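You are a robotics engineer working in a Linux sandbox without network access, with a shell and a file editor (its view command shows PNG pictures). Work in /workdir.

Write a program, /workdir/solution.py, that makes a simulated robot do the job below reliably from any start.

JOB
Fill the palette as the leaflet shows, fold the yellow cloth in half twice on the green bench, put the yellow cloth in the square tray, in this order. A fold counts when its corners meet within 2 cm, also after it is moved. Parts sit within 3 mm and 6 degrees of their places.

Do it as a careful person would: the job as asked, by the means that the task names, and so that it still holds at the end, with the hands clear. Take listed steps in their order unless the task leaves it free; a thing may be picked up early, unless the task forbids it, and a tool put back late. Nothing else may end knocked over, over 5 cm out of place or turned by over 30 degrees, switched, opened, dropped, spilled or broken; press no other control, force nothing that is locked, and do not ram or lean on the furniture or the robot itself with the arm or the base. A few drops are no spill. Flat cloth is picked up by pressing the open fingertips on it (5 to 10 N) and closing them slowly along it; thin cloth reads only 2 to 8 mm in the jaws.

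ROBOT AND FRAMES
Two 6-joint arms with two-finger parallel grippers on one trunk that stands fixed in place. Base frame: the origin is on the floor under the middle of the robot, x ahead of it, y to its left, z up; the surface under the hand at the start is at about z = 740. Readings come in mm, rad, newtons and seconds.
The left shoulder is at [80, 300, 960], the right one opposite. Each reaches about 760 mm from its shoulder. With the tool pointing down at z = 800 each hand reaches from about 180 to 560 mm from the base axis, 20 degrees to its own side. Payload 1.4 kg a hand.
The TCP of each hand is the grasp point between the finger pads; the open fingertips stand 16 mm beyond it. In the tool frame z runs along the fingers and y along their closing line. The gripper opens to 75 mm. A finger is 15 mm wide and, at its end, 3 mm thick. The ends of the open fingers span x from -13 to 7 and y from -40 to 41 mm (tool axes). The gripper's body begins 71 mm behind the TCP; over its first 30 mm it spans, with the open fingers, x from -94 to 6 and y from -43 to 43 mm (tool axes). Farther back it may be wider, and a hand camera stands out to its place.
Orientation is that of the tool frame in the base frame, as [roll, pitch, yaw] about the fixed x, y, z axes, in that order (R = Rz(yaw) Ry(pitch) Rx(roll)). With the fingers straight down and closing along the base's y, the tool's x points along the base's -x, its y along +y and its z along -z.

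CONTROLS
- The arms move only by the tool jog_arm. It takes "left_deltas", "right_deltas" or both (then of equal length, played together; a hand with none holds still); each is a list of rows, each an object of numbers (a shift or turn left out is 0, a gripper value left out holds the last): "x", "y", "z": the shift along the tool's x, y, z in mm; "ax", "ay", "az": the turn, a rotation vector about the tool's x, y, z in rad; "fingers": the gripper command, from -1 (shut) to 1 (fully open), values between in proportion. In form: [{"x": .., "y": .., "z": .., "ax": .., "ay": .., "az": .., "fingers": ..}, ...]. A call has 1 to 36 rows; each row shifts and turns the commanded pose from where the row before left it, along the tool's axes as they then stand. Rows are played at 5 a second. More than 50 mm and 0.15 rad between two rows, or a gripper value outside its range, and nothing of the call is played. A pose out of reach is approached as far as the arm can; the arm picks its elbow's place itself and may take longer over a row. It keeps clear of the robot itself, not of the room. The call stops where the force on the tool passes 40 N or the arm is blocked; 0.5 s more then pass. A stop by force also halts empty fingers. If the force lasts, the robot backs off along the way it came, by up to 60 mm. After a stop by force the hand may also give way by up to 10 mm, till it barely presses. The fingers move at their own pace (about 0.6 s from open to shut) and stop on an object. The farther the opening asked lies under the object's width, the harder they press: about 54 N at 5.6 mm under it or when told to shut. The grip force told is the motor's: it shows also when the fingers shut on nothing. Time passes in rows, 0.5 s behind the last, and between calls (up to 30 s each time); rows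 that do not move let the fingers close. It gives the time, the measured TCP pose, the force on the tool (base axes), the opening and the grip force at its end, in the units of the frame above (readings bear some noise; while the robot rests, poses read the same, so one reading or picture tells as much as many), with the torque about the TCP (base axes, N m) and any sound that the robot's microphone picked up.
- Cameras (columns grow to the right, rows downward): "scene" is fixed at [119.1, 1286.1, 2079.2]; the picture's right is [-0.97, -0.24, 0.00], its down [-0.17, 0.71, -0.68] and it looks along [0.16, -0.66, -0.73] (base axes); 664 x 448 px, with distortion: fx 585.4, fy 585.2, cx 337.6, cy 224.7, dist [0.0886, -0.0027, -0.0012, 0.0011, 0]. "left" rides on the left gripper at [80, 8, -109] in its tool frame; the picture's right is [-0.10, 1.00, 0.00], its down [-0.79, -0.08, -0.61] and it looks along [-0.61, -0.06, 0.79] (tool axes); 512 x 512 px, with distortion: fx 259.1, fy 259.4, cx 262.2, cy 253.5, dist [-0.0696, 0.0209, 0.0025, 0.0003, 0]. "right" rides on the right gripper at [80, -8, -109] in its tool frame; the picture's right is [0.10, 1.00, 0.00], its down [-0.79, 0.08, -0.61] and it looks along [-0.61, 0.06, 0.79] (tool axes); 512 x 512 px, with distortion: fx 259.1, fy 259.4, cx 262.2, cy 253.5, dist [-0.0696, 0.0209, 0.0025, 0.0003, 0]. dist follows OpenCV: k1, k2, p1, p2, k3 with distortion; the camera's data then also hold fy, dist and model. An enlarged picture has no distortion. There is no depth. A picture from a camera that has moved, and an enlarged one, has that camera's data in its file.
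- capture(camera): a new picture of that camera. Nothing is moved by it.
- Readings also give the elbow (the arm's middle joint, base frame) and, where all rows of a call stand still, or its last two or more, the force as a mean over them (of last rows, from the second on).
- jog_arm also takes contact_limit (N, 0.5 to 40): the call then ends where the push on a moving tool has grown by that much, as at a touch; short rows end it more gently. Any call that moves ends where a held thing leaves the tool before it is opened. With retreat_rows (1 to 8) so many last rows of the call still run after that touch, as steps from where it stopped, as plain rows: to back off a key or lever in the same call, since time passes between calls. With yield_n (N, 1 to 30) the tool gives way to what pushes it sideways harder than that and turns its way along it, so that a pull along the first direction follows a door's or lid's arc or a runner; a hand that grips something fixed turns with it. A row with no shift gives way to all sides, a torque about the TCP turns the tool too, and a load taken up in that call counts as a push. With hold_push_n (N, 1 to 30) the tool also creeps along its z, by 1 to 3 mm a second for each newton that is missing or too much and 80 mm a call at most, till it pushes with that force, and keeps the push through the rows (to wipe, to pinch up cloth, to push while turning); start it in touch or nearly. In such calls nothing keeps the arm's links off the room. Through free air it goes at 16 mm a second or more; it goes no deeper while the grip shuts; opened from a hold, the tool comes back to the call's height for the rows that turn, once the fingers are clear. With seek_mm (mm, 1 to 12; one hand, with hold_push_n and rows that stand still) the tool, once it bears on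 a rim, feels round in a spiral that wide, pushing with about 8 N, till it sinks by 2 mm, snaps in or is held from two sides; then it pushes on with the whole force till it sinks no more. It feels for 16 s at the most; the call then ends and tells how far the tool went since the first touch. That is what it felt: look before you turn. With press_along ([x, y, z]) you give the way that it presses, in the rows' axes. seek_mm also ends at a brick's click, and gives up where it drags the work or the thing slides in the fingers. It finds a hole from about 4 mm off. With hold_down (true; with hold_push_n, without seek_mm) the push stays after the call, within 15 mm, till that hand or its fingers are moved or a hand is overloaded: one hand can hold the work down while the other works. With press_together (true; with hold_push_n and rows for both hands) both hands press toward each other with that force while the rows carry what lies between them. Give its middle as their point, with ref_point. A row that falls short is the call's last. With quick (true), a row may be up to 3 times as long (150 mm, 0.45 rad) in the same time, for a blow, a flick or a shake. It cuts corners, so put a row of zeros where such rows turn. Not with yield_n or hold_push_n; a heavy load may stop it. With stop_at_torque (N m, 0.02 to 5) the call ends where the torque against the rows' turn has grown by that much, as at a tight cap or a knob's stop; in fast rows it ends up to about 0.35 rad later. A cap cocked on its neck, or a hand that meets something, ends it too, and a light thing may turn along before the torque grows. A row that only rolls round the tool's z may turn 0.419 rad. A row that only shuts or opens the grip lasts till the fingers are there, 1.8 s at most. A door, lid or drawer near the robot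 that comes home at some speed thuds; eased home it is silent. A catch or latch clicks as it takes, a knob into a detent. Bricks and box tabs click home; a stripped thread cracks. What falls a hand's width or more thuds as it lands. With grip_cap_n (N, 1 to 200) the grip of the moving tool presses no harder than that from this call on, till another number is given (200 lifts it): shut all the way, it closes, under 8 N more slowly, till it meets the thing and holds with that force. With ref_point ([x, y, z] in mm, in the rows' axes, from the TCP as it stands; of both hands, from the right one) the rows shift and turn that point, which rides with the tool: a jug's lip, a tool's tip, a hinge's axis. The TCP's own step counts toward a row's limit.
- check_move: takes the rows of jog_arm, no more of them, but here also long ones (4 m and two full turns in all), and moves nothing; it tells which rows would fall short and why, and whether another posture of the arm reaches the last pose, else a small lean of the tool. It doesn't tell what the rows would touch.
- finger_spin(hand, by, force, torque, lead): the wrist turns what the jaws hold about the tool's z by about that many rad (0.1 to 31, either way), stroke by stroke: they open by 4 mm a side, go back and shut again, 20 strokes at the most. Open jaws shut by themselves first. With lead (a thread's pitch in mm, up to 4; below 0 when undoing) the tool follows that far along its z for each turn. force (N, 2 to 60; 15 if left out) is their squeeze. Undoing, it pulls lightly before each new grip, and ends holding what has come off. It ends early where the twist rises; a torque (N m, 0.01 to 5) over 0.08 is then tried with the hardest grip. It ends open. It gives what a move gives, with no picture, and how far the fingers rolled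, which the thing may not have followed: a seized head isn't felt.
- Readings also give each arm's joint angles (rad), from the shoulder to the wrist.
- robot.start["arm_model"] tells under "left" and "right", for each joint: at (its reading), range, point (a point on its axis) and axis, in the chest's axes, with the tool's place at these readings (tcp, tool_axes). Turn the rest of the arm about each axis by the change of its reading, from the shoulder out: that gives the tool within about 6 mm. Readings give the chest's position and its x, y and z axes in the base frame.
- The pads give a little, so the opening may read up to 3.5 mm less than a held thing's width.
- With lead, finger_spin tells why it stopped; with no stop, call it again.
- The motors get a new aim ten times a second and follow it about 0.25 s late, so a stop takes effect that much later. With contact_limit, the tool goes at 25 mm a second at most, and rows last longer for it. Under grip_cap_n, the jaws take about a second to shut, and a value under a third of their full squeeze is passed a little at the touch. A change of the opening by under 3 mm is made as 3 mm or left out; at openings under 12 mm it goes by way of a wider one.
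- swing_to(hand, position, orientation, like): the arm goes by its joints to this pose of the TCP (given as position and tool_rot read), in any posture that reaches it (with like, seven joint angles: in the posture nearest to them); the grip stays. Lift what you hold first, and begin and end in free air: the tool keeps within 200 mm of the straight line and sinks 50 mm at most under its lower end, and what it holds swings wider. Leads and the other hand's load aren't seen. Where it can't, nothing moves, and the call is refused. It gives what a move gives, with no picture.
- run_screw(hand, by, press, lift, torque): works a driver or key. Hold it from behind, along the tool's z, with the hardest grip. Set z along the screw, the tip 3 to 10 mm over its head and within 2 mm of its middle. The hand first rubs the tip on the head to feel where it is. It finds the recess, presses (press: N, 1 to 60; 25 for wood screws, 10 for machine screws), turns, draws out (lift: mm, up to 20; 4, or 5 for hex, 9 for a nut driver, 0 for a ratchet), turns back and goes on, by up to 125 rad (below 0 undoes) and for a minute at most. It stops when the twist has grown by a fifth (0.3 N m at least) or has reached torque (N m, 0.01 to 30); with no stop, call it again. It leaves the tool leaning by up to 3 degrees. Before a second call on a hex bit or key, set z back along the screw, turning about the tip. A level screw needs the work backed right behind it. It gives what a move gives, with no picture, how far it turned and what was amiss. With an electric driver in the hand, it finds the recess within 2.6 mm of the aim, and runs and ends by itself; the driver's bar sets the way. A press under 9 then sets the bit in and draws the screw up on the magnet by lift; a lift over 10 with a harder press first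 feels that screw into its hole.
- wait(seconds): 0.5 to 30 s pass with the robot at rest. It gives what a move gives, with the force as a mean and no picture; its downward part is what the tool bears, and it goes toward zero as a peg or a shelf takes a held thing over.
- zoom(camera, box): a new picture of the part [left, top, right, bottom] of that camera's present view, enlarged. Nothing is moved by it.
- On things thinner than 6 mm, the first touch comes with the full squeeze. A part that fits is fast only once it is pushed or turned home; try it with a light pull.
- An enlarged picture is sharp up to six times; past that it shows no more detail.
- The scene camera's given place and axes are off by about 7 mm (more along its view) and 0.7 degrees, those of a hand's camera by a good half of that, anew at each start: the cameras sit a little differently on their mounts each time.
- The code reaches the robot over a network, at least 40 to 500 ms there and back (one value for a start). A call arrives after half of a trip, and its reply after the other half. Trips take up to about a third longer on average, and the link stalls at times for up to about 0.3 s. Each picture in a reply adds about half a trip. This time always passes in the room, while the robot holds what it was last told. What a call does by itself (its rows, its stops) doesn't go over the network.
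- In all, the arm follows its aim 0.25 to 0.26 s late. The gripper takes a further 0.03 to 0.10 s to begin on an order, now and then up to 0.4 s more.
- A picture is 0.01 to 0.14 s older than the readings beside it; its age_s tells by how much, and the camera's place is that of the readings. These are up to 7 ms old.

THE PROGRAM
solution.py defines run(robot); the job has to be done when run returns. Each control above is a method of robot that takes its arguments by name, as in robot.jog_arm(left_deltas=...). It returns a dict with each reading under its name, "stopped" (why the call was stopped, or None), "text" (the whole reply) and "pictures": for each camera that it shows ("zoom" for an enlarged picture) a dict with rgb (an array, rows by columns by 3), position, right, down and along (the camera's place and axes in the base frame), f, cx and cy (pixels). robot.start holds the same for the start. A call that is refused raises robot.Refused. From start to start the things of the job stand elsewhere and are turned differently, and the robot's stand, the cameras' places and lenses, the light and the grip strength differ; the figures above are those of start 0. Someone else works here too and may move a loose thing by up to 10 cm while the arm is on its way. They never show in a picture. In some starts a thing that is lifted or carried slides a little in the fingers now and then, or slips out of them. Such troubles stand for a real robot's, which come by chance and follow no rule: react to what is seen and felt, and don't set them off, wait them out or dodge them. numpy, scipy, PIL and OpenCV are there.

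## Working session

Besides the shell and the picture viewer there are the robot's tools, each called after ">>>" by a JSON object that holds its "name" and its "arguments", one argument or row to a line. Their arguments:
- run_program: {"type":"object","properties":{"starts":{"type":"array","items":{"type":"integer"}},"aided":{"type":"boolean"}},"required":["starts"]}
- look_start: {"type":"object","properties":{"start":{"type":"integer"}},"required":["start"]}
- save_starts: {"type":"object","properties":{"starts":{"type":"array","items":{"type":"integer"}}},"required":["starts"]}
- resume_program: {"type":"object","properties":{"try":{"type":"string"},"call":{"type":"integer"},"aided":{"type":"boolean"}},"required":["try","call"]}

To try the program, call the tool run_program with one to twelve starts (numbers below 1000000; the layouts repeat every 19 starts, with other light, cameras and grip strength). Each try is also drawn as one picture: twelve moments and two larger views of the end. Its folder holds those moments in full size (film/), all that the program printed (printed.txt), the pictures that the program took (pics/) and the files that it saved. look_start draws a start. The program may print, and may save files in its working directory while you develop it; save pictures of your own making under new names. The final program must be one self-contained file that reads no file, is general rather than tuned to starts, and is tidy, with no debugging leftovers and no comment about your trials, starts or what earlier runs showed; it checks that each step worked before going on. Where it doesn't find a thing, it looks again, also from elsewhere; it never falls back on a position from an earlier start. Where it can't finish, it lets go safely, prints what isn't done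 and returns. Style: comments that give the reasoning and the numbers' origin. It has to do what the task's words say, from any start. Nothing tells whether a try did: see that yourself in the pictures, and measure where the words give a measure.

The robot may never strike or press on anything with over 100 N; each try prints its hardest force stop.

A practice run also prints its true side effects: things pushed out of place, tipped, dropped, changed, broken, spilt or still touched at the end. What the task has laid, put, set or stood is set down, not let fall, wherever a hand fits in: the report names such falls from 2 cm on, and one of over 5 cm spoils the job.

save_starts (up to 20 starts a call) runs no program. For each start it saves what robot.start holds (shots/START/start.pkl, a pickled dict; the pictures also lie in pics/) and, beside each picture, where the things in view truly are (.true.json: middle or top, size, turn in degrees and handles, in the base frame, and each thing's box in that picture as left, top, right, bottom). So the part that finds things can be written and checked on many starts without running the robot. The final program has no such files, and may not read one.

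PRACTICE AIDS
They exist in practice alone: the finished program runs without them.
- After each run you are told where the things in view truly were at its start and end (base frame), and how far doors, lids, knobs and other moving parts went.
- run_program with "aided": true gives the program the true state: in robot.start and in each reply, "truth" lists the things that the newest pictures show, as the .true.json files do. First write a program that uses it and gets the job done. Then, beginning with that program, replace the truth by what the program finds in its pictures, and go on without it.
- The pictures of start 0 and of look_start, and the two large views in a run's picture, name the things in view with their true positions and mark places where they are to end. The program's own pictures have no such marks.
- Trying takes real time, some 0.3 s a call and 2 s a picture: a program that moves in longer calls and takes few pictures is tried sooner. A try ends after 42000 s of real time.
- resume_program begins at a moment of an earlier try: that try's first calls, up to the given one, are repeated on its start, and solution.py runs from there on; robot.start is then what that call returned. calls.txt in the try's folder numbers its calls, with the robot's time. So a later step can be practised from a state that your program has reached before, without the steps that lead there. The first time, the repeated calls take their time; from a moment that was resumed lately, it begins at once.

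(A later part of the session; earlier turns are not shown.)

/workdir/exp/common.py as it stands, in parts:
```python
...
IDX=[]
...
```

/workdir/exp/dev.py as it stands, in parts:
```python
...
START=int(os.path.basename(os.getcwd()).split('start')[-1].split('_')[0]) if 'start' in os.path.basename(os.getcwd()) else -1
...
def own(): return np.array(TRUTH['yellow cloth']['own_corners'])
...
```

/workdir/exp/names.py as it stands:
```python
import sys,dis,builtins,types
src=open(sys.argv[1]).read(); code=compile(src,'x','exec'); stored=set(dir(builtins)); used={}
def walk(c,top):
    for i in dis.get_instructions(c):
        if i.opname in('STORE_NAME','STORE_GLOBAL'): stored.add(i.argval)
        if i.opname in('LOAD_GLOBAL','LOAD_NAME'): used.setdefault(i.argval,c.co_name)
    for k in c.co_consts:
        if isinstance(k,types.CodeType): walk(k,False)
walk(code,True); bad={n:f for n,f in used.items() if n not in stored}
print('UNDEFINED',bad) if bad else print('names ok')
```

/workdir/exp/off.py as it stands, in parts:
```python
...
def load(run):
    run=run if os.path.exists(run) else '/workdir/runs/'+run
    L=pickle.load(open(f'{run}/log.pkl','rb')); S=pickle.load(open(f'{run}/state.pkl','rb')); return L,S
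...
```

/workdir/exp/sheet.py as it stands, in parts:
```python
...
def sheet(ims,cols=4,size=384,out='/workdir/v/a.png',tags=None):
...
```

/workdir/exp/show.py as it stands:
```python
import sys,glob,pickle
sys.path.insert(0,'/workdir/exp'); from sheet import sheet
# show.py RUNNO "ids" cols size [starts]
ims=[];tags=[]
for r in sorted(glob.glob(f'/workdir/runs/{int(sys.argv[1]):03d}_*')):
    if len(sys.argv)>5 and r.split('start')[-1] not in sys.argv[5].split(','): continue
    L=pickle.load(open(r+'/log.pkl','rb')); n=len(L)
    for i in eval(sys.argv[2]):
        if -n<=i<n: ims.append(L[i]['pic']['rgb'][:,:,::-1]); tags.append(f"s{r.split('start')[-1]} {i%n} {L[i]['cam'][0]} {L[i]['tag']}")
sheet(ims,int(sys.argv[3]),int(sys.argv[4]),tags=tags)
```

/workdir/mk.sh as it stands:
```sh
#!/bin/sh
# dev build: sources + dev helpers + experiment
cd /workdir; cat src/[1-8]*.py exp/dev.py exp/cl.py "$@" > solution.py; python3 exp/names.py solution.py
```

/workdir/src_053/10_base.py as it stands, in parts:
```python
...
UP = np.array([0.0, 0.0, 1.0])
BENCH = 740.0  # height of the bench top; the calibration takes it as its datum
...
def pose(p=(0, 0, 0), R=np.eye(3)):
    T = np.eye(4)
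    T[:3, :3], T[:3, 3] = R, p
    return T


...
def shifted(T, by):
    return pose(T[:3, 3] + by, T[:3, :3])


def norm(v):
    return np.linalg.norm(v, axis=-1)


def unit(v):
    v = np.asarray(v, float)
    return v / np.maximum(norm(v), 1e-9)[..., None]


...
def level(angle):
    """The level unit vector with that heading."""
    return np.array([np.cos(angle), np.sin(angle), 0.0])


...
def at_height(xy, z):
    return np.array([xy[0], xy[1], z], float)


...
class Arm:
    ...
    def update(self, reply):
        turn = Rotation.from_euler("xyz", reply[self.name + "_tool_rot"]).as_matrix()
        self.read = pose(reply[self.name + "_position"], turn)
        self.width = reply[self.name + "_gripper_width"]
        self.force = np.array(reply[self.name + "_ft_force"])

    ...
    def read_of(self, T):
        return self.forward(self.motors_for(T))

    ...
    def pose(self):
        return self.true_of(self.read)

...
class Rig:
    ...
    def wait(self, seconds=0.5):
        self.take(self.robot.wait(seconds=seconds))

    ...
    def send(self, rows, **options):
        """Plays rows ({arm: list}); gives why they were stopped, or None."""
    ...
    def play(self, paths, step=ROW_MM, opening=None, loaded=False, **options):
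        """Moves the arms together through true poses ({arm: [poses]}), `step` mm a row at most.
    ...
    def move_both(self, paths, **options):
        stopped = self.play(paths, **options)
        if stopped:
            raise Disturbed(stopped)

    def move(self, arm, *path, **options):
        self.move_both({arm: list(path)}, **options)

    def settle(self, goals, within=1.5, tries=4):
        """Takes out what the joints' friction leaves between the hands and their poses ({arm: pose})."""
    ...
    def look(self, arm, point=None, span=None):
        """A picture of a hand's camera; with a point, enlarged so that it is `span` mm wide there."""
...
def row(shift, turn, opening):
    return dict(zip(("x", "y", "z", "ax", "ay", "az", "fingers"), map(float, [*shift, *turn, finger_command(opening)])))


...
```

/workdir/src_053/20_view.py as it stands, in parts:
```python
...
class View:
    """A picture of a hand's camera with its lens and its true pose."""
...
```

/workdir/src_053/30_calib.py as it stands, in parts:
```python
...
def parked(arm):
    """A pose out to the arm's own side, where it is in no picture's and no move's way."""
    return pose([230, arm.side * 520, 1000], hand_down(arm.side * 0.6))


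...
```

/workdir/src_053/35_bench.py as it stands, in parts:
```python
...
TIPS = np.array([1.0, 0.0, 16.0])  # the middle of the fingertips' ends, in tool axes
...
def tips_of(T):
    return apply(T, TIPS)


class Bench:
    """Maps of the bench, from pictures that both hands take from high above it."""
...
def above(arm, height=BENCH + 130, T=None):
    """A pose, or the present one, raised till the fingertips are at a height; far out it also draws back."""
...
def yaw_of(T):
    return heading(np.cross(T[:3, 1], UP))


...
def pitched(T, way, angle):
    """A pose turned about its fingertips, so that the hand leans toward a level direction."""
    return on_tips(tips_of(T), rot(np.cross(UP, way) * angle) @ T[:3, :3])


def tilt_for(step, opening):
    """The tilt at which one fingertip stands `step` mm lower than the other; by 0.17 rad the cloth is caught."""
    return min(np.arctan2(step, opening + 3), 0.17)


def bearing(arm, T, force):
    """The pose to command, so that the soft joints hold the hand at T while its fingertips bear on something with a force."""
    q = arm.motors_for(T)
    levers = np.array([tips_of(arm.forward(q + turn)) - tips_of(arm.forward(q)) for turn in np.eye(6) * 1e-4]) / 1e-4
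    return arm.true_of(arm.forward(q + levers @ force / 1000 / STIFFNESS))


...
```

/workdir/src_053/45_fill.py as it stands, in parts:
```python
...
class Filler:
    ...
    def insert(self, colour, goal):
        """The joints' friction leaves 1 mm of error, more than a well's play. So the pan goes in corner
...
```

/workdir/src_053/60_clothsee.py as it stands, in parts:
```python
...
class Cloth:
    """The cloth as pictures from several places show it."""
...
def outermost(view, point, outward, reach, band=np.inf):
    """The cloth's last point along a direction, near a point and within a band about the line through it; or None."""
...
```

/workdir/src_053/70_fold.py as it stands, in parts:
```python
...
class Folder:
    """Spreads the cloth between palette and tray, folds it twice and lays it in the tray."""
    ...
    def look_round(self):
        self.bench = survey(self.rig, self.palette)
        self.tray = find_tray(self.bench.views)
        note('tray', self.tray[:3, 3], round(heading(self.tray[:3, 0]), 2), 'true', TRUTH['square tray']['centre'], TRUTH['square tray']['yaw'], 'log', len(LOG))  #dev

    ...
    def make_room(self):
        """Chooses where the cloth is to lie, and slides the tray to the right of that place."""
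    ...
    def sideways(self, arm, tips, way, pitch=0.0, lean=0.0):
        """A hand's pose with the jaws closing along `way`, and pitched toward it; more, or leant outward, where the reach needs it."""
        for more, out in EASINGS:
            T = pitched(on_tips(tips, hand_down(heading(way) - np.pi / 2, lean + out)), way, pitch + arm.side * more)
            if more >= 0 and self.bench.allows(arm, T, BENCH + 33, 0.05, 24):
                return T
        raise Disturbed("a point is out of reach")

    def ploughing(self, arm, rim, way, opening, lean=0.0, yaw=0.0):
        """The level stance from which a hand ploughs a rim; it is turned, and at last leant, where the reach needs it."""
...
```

```bash
cd /workdir; cat > exp/showtray2.py <<'E'
import sys,pickle
sys.path.insert(0,'/workdir/exp'); from sheet import sheet
ims=[];tags=[]
for s in sys.argv[2].split(','):
    L=pickle.load(open(f'/workdir/runs/{sys.argv[1]}_start{s}/log.pkl','rb'))
    k=[i for i,l in enumerate(L) if l['tag']=='tray' and l['cam']=='scene'][0]
    for i in [k-2,k-1,k]: ims.append(L[i]['pic']['rgb'][:,:,::-1]); tags.append(f"s{s} {i} {L[i]['cam'][0]}")
sheet(ims,3,500,tags=tags)
E
python3 exp/showtray2.py 053 6,44,38; grep -h "tips .* tray" runs/053_start*/notes.txt | cut -c1-220
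```

```text
   tips [array([ 485.1, -127.1,  772.5]), array([ 374.3, -124.5,  762.8])] pitch -0.53 0.46 tray [415. -69. 745.] [416.0, -63.0, 755.0] w 3.4 3.4
   tips [array([ 391.2, -181.4,  772.5]), array([ 289.3, -141. ,  764.8])] pitch -0.52 0.47 tray [ 343. -105.  745.] [345.0, -101.0, 755.0] w 2.5 3.6
   tips [array([ 444.4, -146.6,  768.9]), array([ 354.2, -138.5,  767. ])] pitch -0.52 0.47 tray [388. -87. 745.] [381.0, -95.0, 755.0] w 3.8 3.6
   tips [array([ 411.2, -134.6,  768.6]), array([ 318.8, -131.8,  768.2])] pitch -0.52 0.48 tray [361. -78. 745.] [361.0, -76.0, 755.0] w 3.3 3.1
   tips [array([ 397. , -180.2,  773.7]), array([ 322.7, -152.9,  763.1])] pitch -0.52 0.45 tray [ 361. -105.  745.] [361.0, -101.0, 755.0] w 3.2 3.2
   tips [array([ 403.1, -173.1,  768.9]), array([ 307.4, -154.7,  767.4])] pitch -0.52 0.49 tray [ 352. -108.  745.] [356.0, -103.0, 755.0] w 3.0 3.4
   tips [array([ 447.8, -155.3,  770.5]), array([ 356.7, -146.3,  766.7])] pitch -0.51 0.47 tray [391. -96. 745.] [394.0, -91.0, 755.0] w 4.4 3.2
   tips [array([ 423.1, -131.9,  767.7]), array([ 324.9, -128.9,  769.8])] pitch -0.53 0.48 tray [370. -75. 745.] [370.0, -74.0, 755.0] w 2.6 2.3
   tips [array([ 407.3, -173.1,  772.6]), array([ 306.8, -144.5,  765.8])] pitch -0.53 0.47 tray [ 358. -102.  745.] [359.0, -98.0, 755.0] w 2.9 8.2
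```

View /workdir/v/a.png

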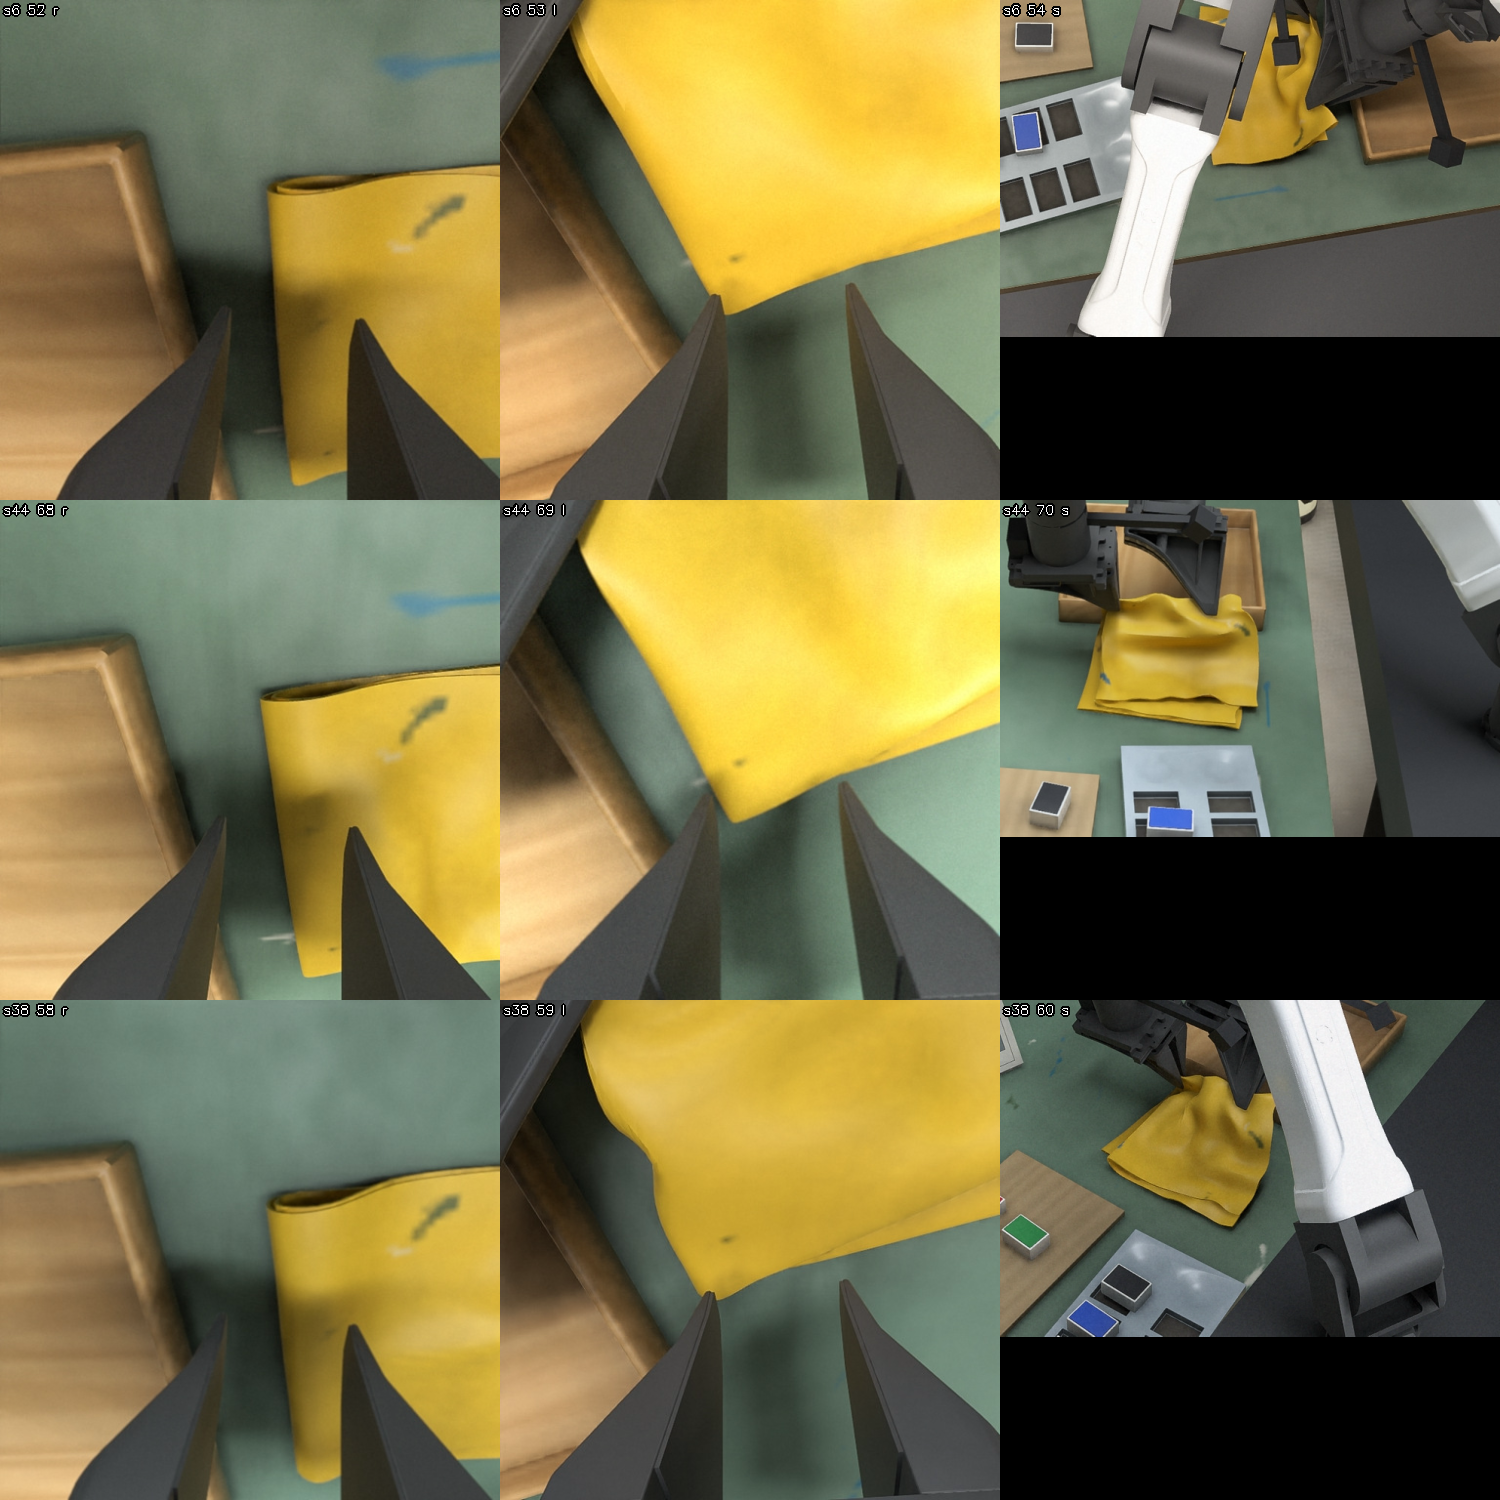

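```bash
cd /workdir; cat exp/res2.py; cat dry.sh; sed -n 212,226p runs/053_start6/calls.txt | cut -c1-200; grep -n "FOLD2\|SEEN\|area\|room" runs/053_start6/notes.txt | head; cat exp/t7.py
```

```text
def restore(rig,pal,run):
    "a Folder as it stood in an earlier run, with its second survey"
    import re
    global survey; F=Folder(rig,pal); L=pickle.load(open(f'/workdir/runs/{run}_start{START}/log.pkl','rb')); txt=open(f'/workdir/runs/{run}_start{START}/notes.txt').read()
    def mk(l):
        a=getattr(rig,l['cam']); r,w=a.read,a.width; a.read=l['read']; a.width=l['width']; v=View(l['pic'],a); a.read,a.width=r,w; return v
    n=txt.count('room ['); sv=survey; B=Bench([mk(l) for l in L[6*n-6:6*n]],pal); survey=lambda *a:B; TRUTH.update({k:v for k,v in L[6*n-1]['truth'].items() if k not in TRUTH}); F.make_room(); survey=sv
    F.tray_home=find_tray([mk(l) for l in L[:6]]); F.L=L; F.mk=mk
    return F
def DEV_LOOK(rig,arm): rig.look(arm,tips_of(arm.pose),130)
#!/bin/sh
# dry run of a resumed experiment, then the real build
cd /workdir; ./mk.sh exp/common.py exp/res2.py $1 >/dev/null; python3 exp/t6.py ${2:-6} | sed 's/np.float64//g' | cut -c1-150
212 323.9 s zoom
213 325.0 s jog_arm
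214 327.7 s jog_arm
215 328.9 s wait
216 329.1 s zoom
217 331.0 s jog_arm
218 332.3 s wait
219 333.5 s wait
220 333.8 s zoom
221 335.3 s jog_arm
222 337.2 s jog_arm
223 339.4 s jog_arm
224 340.6 s wait
225 341.8 s wait
226 342.0 s zoom
2:room [439.  49. 740.] end -399
6:SEEN [[336, 107, 741], [390, 15, 741], [444, -7, 741], [530, 174, 741]] d [ 58 107 157 200 205 212] 0.25 796.0
7:  area 0.27 True [158.  255.7 158.  255.7] call 60 log 16 t 87.7
25:SEEN [[298, 211, 741], [300, -100, 741], [602, -110, 750], [613, 191, 741]] d [301 302 311 316 427 442] 0.98 752.0
26:  area 1.01 True [312.8 320.5 312.8 320.5] call 106 log 22 t 162.1
51:SEEN L1 [284, 205, 745] 2-1 [5, 4, 12] | L4 [267, -106, 741] 3-4 [-1, 11, 1] d [14, 11] top 757.0 log 34
52:  area 0.53 True [324.6 161.4 324.6 161.4] call 171 log 34 t 263.4
74:FOLD2 L1 [276, 195, 741] 2 [5, 9, 1] 3 [2, 9, 10] 4 [6, 8, 11] max 15 top 761.0 log 40
77:SEEN L1 [276, 195, 741] 2 [5, 9, 1] 3 [2, 9, 10] 4 [6, 8, 11] max 15 top 761.0 log 46
78:  area 0.27 True [162. 162. 162. 162.] call 231 log 46 t 345.2
"kinematic dry run of plan v4 with hand-to-hand clearance: t5.py RUN:START[:y[:turn]] ..."
import sys,os,re; sys.path.insert(0,'/workdir/exp'); from fake import *
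from scipy.spatial import cKDTree
import itertools
def surf(P,n=7):
    P=np.array(P,float); out=[]
    from scipy.spatial import ConvexHull
    for t in ConvexHull(P).simplices:
        a,b,c=P[t]; m=int(max(np.linalg.norm(a-b),np.linalg.norm(a-c),np.linalg.norm(c-b))/n)+2
        out+=[a+(b-a)*i/m+(c-a)*j/m for i in range(m+1) for j in range(m+1-i)]
    return np.unique(np.round(np.array(out)/4)*4,axis=0)
box=lambda x,y,z:list(itertools.product(x,y,z))
for arg in sys.argv[1:]:
    run_,n,*rest=arg.split(':'); n=int(n)
    os.makedirs(f'/tmp/f/099_start{n}',exist_ok=True); os.chdir(f'/tmp/f/099_start{n}'); os.system('rm -f *')
    G={}; exec(compile(open('/workdir/solution.py').read(),'solution.py','exec'),G); globals().update({k:v for k,v in G.items() if k not in('G','n')})
    fk=Fake(n,G); rig,pal=setup(fk); fk.rig=rig; LIMIT[:]=[1e5,100,1e5]; Lf,R=rig.arms
    BODY=np.vstack([surf(box((-94,10),(-43,43),(-68,-101))),surf(box((-95,10),(-52,52),(-101,-170))),surf(box((10,100),(-30,30),(-92,-135))),surf(box((-95,5),(-45,45),(-170,-280)))]); FP=np.vstack([surf(f) for f in FINGER])
    worst={}
    def watch():
        P=[apply(a.true_of(fk.T[a.name]),np.vstack([BODY]+[(FP+[0,fk.w[a.name]/2,0])*[1,s,1] for s in (-1,1)])) for a in rig.arms]
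        w=norm(apply(fk.T['left'],-WRIST_TO_TCP)-apply(fk.T['right'],-WRIST_TO_TCP))
        d=cKDTree(P[0]).query(P[1],distance_upper_bound=99)[0].min() if w<400 else 99
        if d<int(os.environ.get('SHOW',0)) and d<worst.get('gap',(99,))[0]-1 and os.environ.get('V'):
            dd,ii=cKDTree(P[0]).query(P[1]); j=dd.argmin(); print('     ',rig.robot.calls,round(d),[(tips_of(a.true_of(fk.T[a.name])).round(),apply(inverse(a.true_of(fk.T[a.name])),p).round()) for a,p in zip(rig.arms,(P[0][ii[j]],P[1][j]))])
        for k,v in (('gap',d),('wrist',w),('x',min(p[p[:,2]<850,0].min(initial=999) for p in P))):
            if v<worst.get(k,(1e9,))[0]: worst[k]=(round(min(v,999)),rig.robot.calls)
    fk.watch=watch
    L=pickle.load(open(f'/workdir/runs/{run_}_start{n}/log.pkl','rb'))
    def mk(l):
        a=getattr(rig,l['cam']); r,w=a.read,a.width; a.read=l['read']; a.width=l['width']; v=View(l['pic'],a); a.read,a.width=r,w; return v
    txt=open(f'/workdir/runs/{run_}_start{n}/notes.txt').read(); ns=list(map(int,re.findall(r' log (\d+) t',txt))); TRUTH.update(L[ns[0]-1]['truth'])
    F=Folder(rig,pal); B=Bench([mk(l) for l in L[:6]],pal)
    def attempt(name,f):
        t=fk.t; worst.clear()
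        try: f(); print('  ',name,'ok',round(fk.t-t),worst)
        except Exception as e:
            print('  ',name,repr(e),[(x.name,x.lineno) for x in traceback.extract_tb(e.__traceback__)][2:])
    G['survey']=lambda *a:B; st=G['slide_tray']
    def st2(r,b,t,g): o=fk.shut; fk.shut=6; st(r,b,t,g); fk.shut=o; G['find_tray']=lambda v:g
    G['slide_tray']=st2
    attempt('room',F.make_room); print(n,F.place,F.tray_home[:3,3],F.tray[:3,3],round(F.bench.near),round(B.right_end),B.far[np.searchsorted(B.grid.low[1]+np.arange(len(B.far))*3,[-450,-350,-250,-100,0,100])])
    if rest: F.place[1]=float(rest[0])
    turn=float(rest[1]) if len(rest)>1 else 0
    F.cloth=Cloth([mk(l) for l in L[ns[0]-4:ns[0]]])
    def true(C): TRUTH['yellow cloth']=dict(TRUTH['yellow cloth'],own_corners=np.array(C).tolist())
    sq=lambda m,hx,hy,a=0:np.array([m+rot_z(a)@[x*hx,y*hy,0] for x,y in ((-1,-1),(1,-1),(1,1),(-1,1))])
    G['outermost']=lambda v,p,*a:p
    G['stacked_corners']=lambda v,c,o:np.array([c,c])
    fk.poly=sq(at_height([F.hem+77+float(os.environ.get('DX',-10)),F.place[1]],740),78,154,turn); true(fk.poly[[3,0,0,3]]); fk.shut=4; IDX[:]=[0,1,2,3]
    F.corners={Lf:fk.poly[3],R:fk.poly[0]}; mid=F.place-[70,0,0]; os.system('rm -f notes.txt')
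    def views(c,o,leans):
        k=len(list(F.close_views(c,o,leans))); assert k==len(leans),k
    rig.move_both({a:[leaning(a,F.corners[a]+[30,-a.side*25,65],-a.side*1.57,0.03)] for a in rig.arms})
    attempt('pat',F.pat_border); attempt('check1',lambda:[views(F.corners[a],o,[0.2]) for a,o in ((Lf,NL),(R,NR))])
    G['DEV_SHAKE']=lambda:False
    attempt('open1',lambda:(see(F,mid),F.open_up()))
    attempt('fold2',lambda:(see(F,mid),second(F)))
    fk.poly=sq(at_height([F.hem+67,F.place[1]+72],740),78,82,turn); fk.shut=8; true(fk.poly[[3,3,3,3]]); mid=fk.poly.mean(0)
    attempt('check2',lambda:views(fk.poly[3],NL,(0.32,0.05)))
    attempt('smooth',lambda:F.smooth(Lf,fk.poly[3],NL))
    attempt('open2',lambda:(see(F,mid),F.open_up()))
    G['DEV_SHAKE']=lambda:True
    attempt('shake',lambda:(see(F,mid),F.open_up()))
    attempt('tray',lambda:(see(F,mid),F.put_in_tray()))
    sys.stdout.flush(); os.system(r"grep -h PLOUGH notes.txt | sed 's/.*PLOUGH \(.\).*lean \([^[]*\).*/\1 \2/' | tr '\n' ' '; grep -h TROUB notes.txt; echo")
    fk.poly=sq(F.tray[:3,3],78,82,turn); mid=fk.poly.mean(0)
    attempt('intray',lambda:(see(F,mid),rig.move(R,parked(R)),views(fk.poly[3],NL,(0.2,-0.05))))
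    attempt('out',lambda:(see(F,mid),F.open_up()))
    attempt('room',F.make_room); attempt('home',lambda:F.move_tray(F.tray_home,20,0.2))
```

```bash
cd /workdir; cat > exp/res3.py <<'E'
def restore(rig,pal,run,log):
    "a Folder as it stood in an earlier run after the four pictures before `log`"
    global survey; F=Folder(rig,pal); L=pickle.load(open(f'/workdir/runs/{run}_start{START}/log.pkl','rb'))
    def mk(l):
        a=getattr(rig,l['cam']); r,w=a.read,a.width; a.read=l['read']; a.width=l['width']; v=View(l['pic'],a); a.read,a.width=r,w; return v
    sv,mt=survey,F.move_tray; survey=lambda *a:Bench([mk(l) for l in L[:6]],pal); TRUTH.update({k:v for k,v in L[log-1]['truth'].items() if k not in TRUTH}); F.move_tray=lambda *a:0; F.make_room()
    survey=lambda *a:Bench([mk(l) for l in L[6:12]],pal); F.look_round(); survey=sv; F.move_tray=mt
    F.cloth=Cloth([mk(l) for l in L[log-4:log]]); C=own(); IDX[:]=np.argsort([[norm(c-p) for c in C] for p in ORDERED],axis=1)[:,0]
    return F
def shot(rig,arm,tag):
    TAG[0]=tag; rig.moved=False; rig.look(arm,tips_of(arm.pose)+[-10,5,0],110); C=own()[IDX]; I=lambda v:np.round(v).astype(int).tolist()
    print(tag.ljust(8),'tips',I(tips_of(arm.pose)),'tilt %.2f w %.1f'%(np.arcsin(arm.pose[2,1]),arm.width),'L1',I(C[0]-C0[0]),'rel',I((C-C0-(C[0]-C0[0]))[1:,:2]),'z',I(C[:,2]-740))
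C0=np.zeros((4,3))
E
cat > exp/e37.py <<'E'
ORDERED=np.array([276,195,741])+np.array([[0,0,0],[5,9,1],[2,9,10],[6,8,11]])
def grip(F,arm,rim,way,opening,step,force=9,shots=(28,16,8)):
    rig=F.rig; T=F.ploughing(arm,rim,way,opening); way=level(yaw_of(T)+np.pi/2)
    T=pitched(T,-way,tilt_for(step,opening))
    rig.move(arm,above(arm,BENCH+45,T),shifted(T,UP*18),opening=opening); rig.settle({arm:shifted(T,UP*18)},1.5,3); shot(rig,arm,'above')
    rig.play({arm:[shifted(T,-UP*2)]},step=6); push=way*2-UP*force*0.85
    rig.play({arm:[bearing(arm,T,push)]},step=6,loaded=True)
    down,forward,axis=np.array([-UP,way,np.cross(way,UP)])@T[:3,:3]
    def press(widths,turns):
        rows=[row(forward*go/2,axis*turn,width) for width,turn,go in zip(widths,turns,-np.diff(widths,prepend=widths[0]))]
        return rig.send({arm:rows},hold_push_n=force,press_along=down.tolist(),ref_point=TIPS.tolist())
    press([opening]*4,[0]*7); shot(rig,arm,'down')
    for to in (*shots,0):
        widths=[*np.linspace(opening,to,int((opening-to)/4)+1)]+[0]*(to==0)
        tilt=np.arcsin(arm.pose[2,1]*np.sign(arm.pose[:3,1]@way))
        press(widths,np.diff([tilt]+[tilt_for(step,w) for w in widths])); opening=to; shot(rig,arm,'w%d'%to)
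    arm.opening,arm.aim=0,arm.read_of(bearing(arm,arm.pose,push))
def find_rim(F,arm,corner,along,way):
    rig=F.rig; rig.move(arm,above(arm,BENCH+45,F.ploughing(arm,corner+along,way,40)),opening=40)
    view=rig.look(arm,corner+along,200); corner=outermost(view,corner,-unit(way+unit(along)),65); rim=outermost(view,corner+along,-way,40,8)
    corner=at_height(corner,BENCH); return corner+way*((rim-corner)@way)
def main(rig,pal):
    LIMIT[:]=[300,8,900]; F=restore(rig,pal,'053',46); L,R=rig.arms; C0[:]=own()[IDX]; print(IDX,C0.tolist())
    frame=F.cloth.frame(); way=unit(frame[2]+frame[3]-frame[0]-frame[1]); far=np.cross(way,UP)
    rig.move_both({L:[parked(L)],R:[F.sideways(R,frame[0]+far*30+UP*110,way)]},opening=40)
    corner=find_rim(F,R,frame[0],far*26,way); print(corner)
    grip(F,R,corner+far*13,way,40,2.0)
    s=at_height(tips_of(R.pose),BENCH)
    rig.play({R:[above(R,tips_of(R.pose)[2]+14,R.pose)]},step=10); shot(rig,R,'unload')
    rig.move(R,F.sideways(R,s+UP*28,way),step=12); rig.wait(); shot(rig,R,'up')
    rig.move(R,F.sideways(R,s-way*24+UP*28,way),step=12); rig.wait(); shot(rig,R,'back')
    rig.move(R,F.sideways(R,s-way*24+UP*28,way,-0.8),step=12); rig.wait(); shot(rig,R,'pitched')
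E
./mk.sh exp/common.py exp/res3.py exp/e37.py; python3 - <<'E'
import pickle
L=pickle.load(open('/workdir/runs/053_start6/log.pkl','rb'))
print([(i,l['tag'],l['call']) for i,l in enumerate(L[:56])])
E
```

```text
UNDEFINED {'DEV_SHAKE': 'open_up', 'DEV_STEP': 'plough', 'DEV_ALONG': 'fold_again', 'DEV_BITE': 'fold_again', 'DEV_FLAP2': 'fold_again', 'DEV_SPAN': 'fold_again', 'DEV_SHORT_R': 'fold_again', 'DEV_PITCH': 'fold_again', 'DEV_H2': 'fold_again', 'DEV_BITE4': 'put_in_tray', 'DEV_WAY': 'put_in_tray'}
[(0, 'room', 4), (1, 'room', 5), (2, 'room', 9), (3, 'room', 10), (4, 'room', 14), (5, 'room', 15), (6, 'room', 28), (7, 'room', 29), (8, 'room', 32), (9, 'room', 33), (10, 'room', 37), (11, 'room', 38), (12, 'round0', 55), (13, 'round0', 56), (14, 'round0', 59), (15, 'round0', 60), (16, 'round0', 64), (17, 'round0', 75), (18, 'round1', 100), (19, 'round1', 101), (20, 'round1', 105), (21, 'round1', 106), (22, 'round1', 110), (23, 'round1', 119), (24, 'fold1', 136), (25, 'fold1', 137), (26, 'fold1', 140), (27, 'fold1', 141), (28, 'check1', 158), (29, 'check1', 161), (30, 'check1', 166), (31, 'check1', 167), (32, 'check1', 170), (33, 'check1', 171), (34, 'fold2', 176), (35, 'fold2', 185), (36, 'fold2', 189), (37, 'fold2', 201), (38, 'fold2', 206), (39, 'fold2', 212), (40, 'stack', 216), (41, 'stack', 220), (42, 'stack', 226), (43, 'stack', 227), (44, 'stack', 230), (45, 'stack', 231), (46, 'tray', 244), (47, 'tray', 245), (48, 'tray', 249), (49, 'tray', 250), (50, 'tray', 253), (51, 'tray', 254), (52, 'tray', 259), (53, 'tray', 273), (54, 'tray', 284), (55, 'tray', 286)]
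```

>>> {"name": "resume_program", "arguments": {
  "try": "053_start6",
  "call": 231,
  "aided": true
}}

```text
start 6: the program ran to its end; ended at 383 s after 33 calls; force stops 0; side effects: quay tray was pushed out of place; quay cloth is still touched; picture: runs/054_start6/film.png
truly, at the start (base frame, mm): china palette middle [308.0, 319.0, 748.0], turned -83.0 degrees; yellow paint pan middle [583.0, 380.0, 749.0], turned 164.0 degrees; orange paint pan middle [419.0, 216.0, 749.0], turned -5.0 degrees; red paint pan middle [509.0, 373.0, 758.0], turned 118.0 degrees; purple paint pan middle [517.0, 426.0, 758.0], turned -71.0 degrees; blue paint pan middle [560.0, 216.0, 749.0], turned -49.0 degrees; green paint pan middle [430.0, 411.0, 758.0], turned 0.0 degrees; brown paint pan middle [503.0, 499.0, 758.0], turned 125.0 degrees; black paint pan middle [433.0, 314.0, 758.0], turned 170.0 degrees; yellow cloth middle [404.0, 81.0, 760.0], its own corners [[336.0, 107.0, 741.0], [390.0, 15.0, 741.0], [444.0, -7.0, 741.0], [530.0, 174.0, 741.0]], 25% lying open; green bench top [600.0, 300.0, 740.0], turned -90.0 degrees; square tray top [339.0, -134.0, 745.0], turned -94.0 degrees; square tray middle [339.0, -134.0, 755.0], turned -94.0 degrees; pan board middle [465.0, 380.0, 744.0], turned -90.0 degrees
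truly, at the end (base frame, mm): china palette middle [308.0, 319.0, 748.0], turned -83.0 degrees; yellow paint pan middle [583.0, 380.0, 749.0], turned 164.0 degrees; orange paint pan middle [325.0, 380.0, 765.0], turned 88.0 degrees; red paint pan middle [509.0, 373.0, 758.0], turned 118.0 degrees; purple paint pan middle [517.0, 426.0, 758.0], turned -71.0 degrees; blue paint pan middle [332.0, 336.0, 765.0], turned -91.0 degrees; green paint pan middle [430.0, 411.0, 758.0], turned 0.0 degrees; brown paint pan middle [503.0, 499.0, 758.0], turned 125.0 degrees; black paint pan middle [433.0, 314.0, 758.0], turned 170.0 degrees; yellow cloth middle [341.0, 131.0, 749.0], its own corners [[273.0, 207.0, 742.0], [270.0, 208.0, 750.0], [264.0, 194.0, 757.0], [270.0, 202.0, 741.0]], 25% lying open; green bench top [600.0, 300.0, 740.0], turned -90.0 degrees; pan board middle [465.0, 380.0, 744.0], turned -90.0 degrees; square tray middle [366.0, -292.0, 755.0], turned -90.0 degrees
[np.int64(3), np.int64(0), np.int64(1), np.int64(2)] [[276.0, 195.0, 741.0], [281.0, 204.0, 742.0], [278.0, 204.0, 751.0], [282.0, 203.0, 752.0]]
[271.9  56.7 740. ]
above    tips [285, 70, 757] tilt 0.04 w 40.0 L1 [0, 0, 0] rel [[0, 0], [0, 0], [0, 0]] z [1, 2, 11, 12]
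down     tips [285, 74, 742] tilt 0.05 w 39.8 L1 [0, 0, 0] rel [[0, 0], [0, 0], [0, 0]] z [1, 2, 11, 11]
w28      tips [286, 82, 742] tilt 0.07 w 28.2 L1 [1, 1, 0] rel [[-1, -1], [-1, 0], [-1, 0]] z [1, 2, 11, 11]
w16      tips [287, 87, 748] tilt 0.10 w 17.0 L1 [-1, 7, 0] rel [[-1, -1], [-1, 0], [-3, -1]] z [1, 2, 11, 13]
w8       tips [286, 96, 743] tilt 0.18 w 11.2 L1 [0, 14, 0] rel [[-2, -4], [-2, -4], [-3, -3]] z [1, 2, 10, 15]
w0       tips [287, 101, 743] tilt 0.18 w 11.2 L1 [1, 16, 0] rel [[-3, -6], [-3, -6], [-5, -5]] z [1, 2, 10, 16]
unload   tips [289, 103, 758] tilt 0.19 w 10.6 L1 [1, 16, 0] rel [[-3, -6], [-3, -6], [-6, -5]] z [1, 2, 10, 16]
up       tips [289, 104, 773] tilt 0.02 w 10.6 L1 [1, 16, 0] rel [[-3, -6], [-3, -6], [-6, -5]] z [1, 2, 10, 16]
back     tips [286, 79, 767] tilt 0.01 w 10.6 L1 [-5, 8, 0] rel [[-2, -4], [-3, -4], [-12, -15]] z [1, 2, 11, 17]
pitched  tips [287, 80, 771] tilt 0.80 w 10.6 L1 [-6, 7, 0] rel [[-2, -4], [-2, -3], [-12, -16]] z [1, 2, 10, 17]
real 86 382.7
```

```bash
cd /workdir; python3 exp/show.py 054 "range(1,11)" 4 480 6
```

```text
(no output)
```

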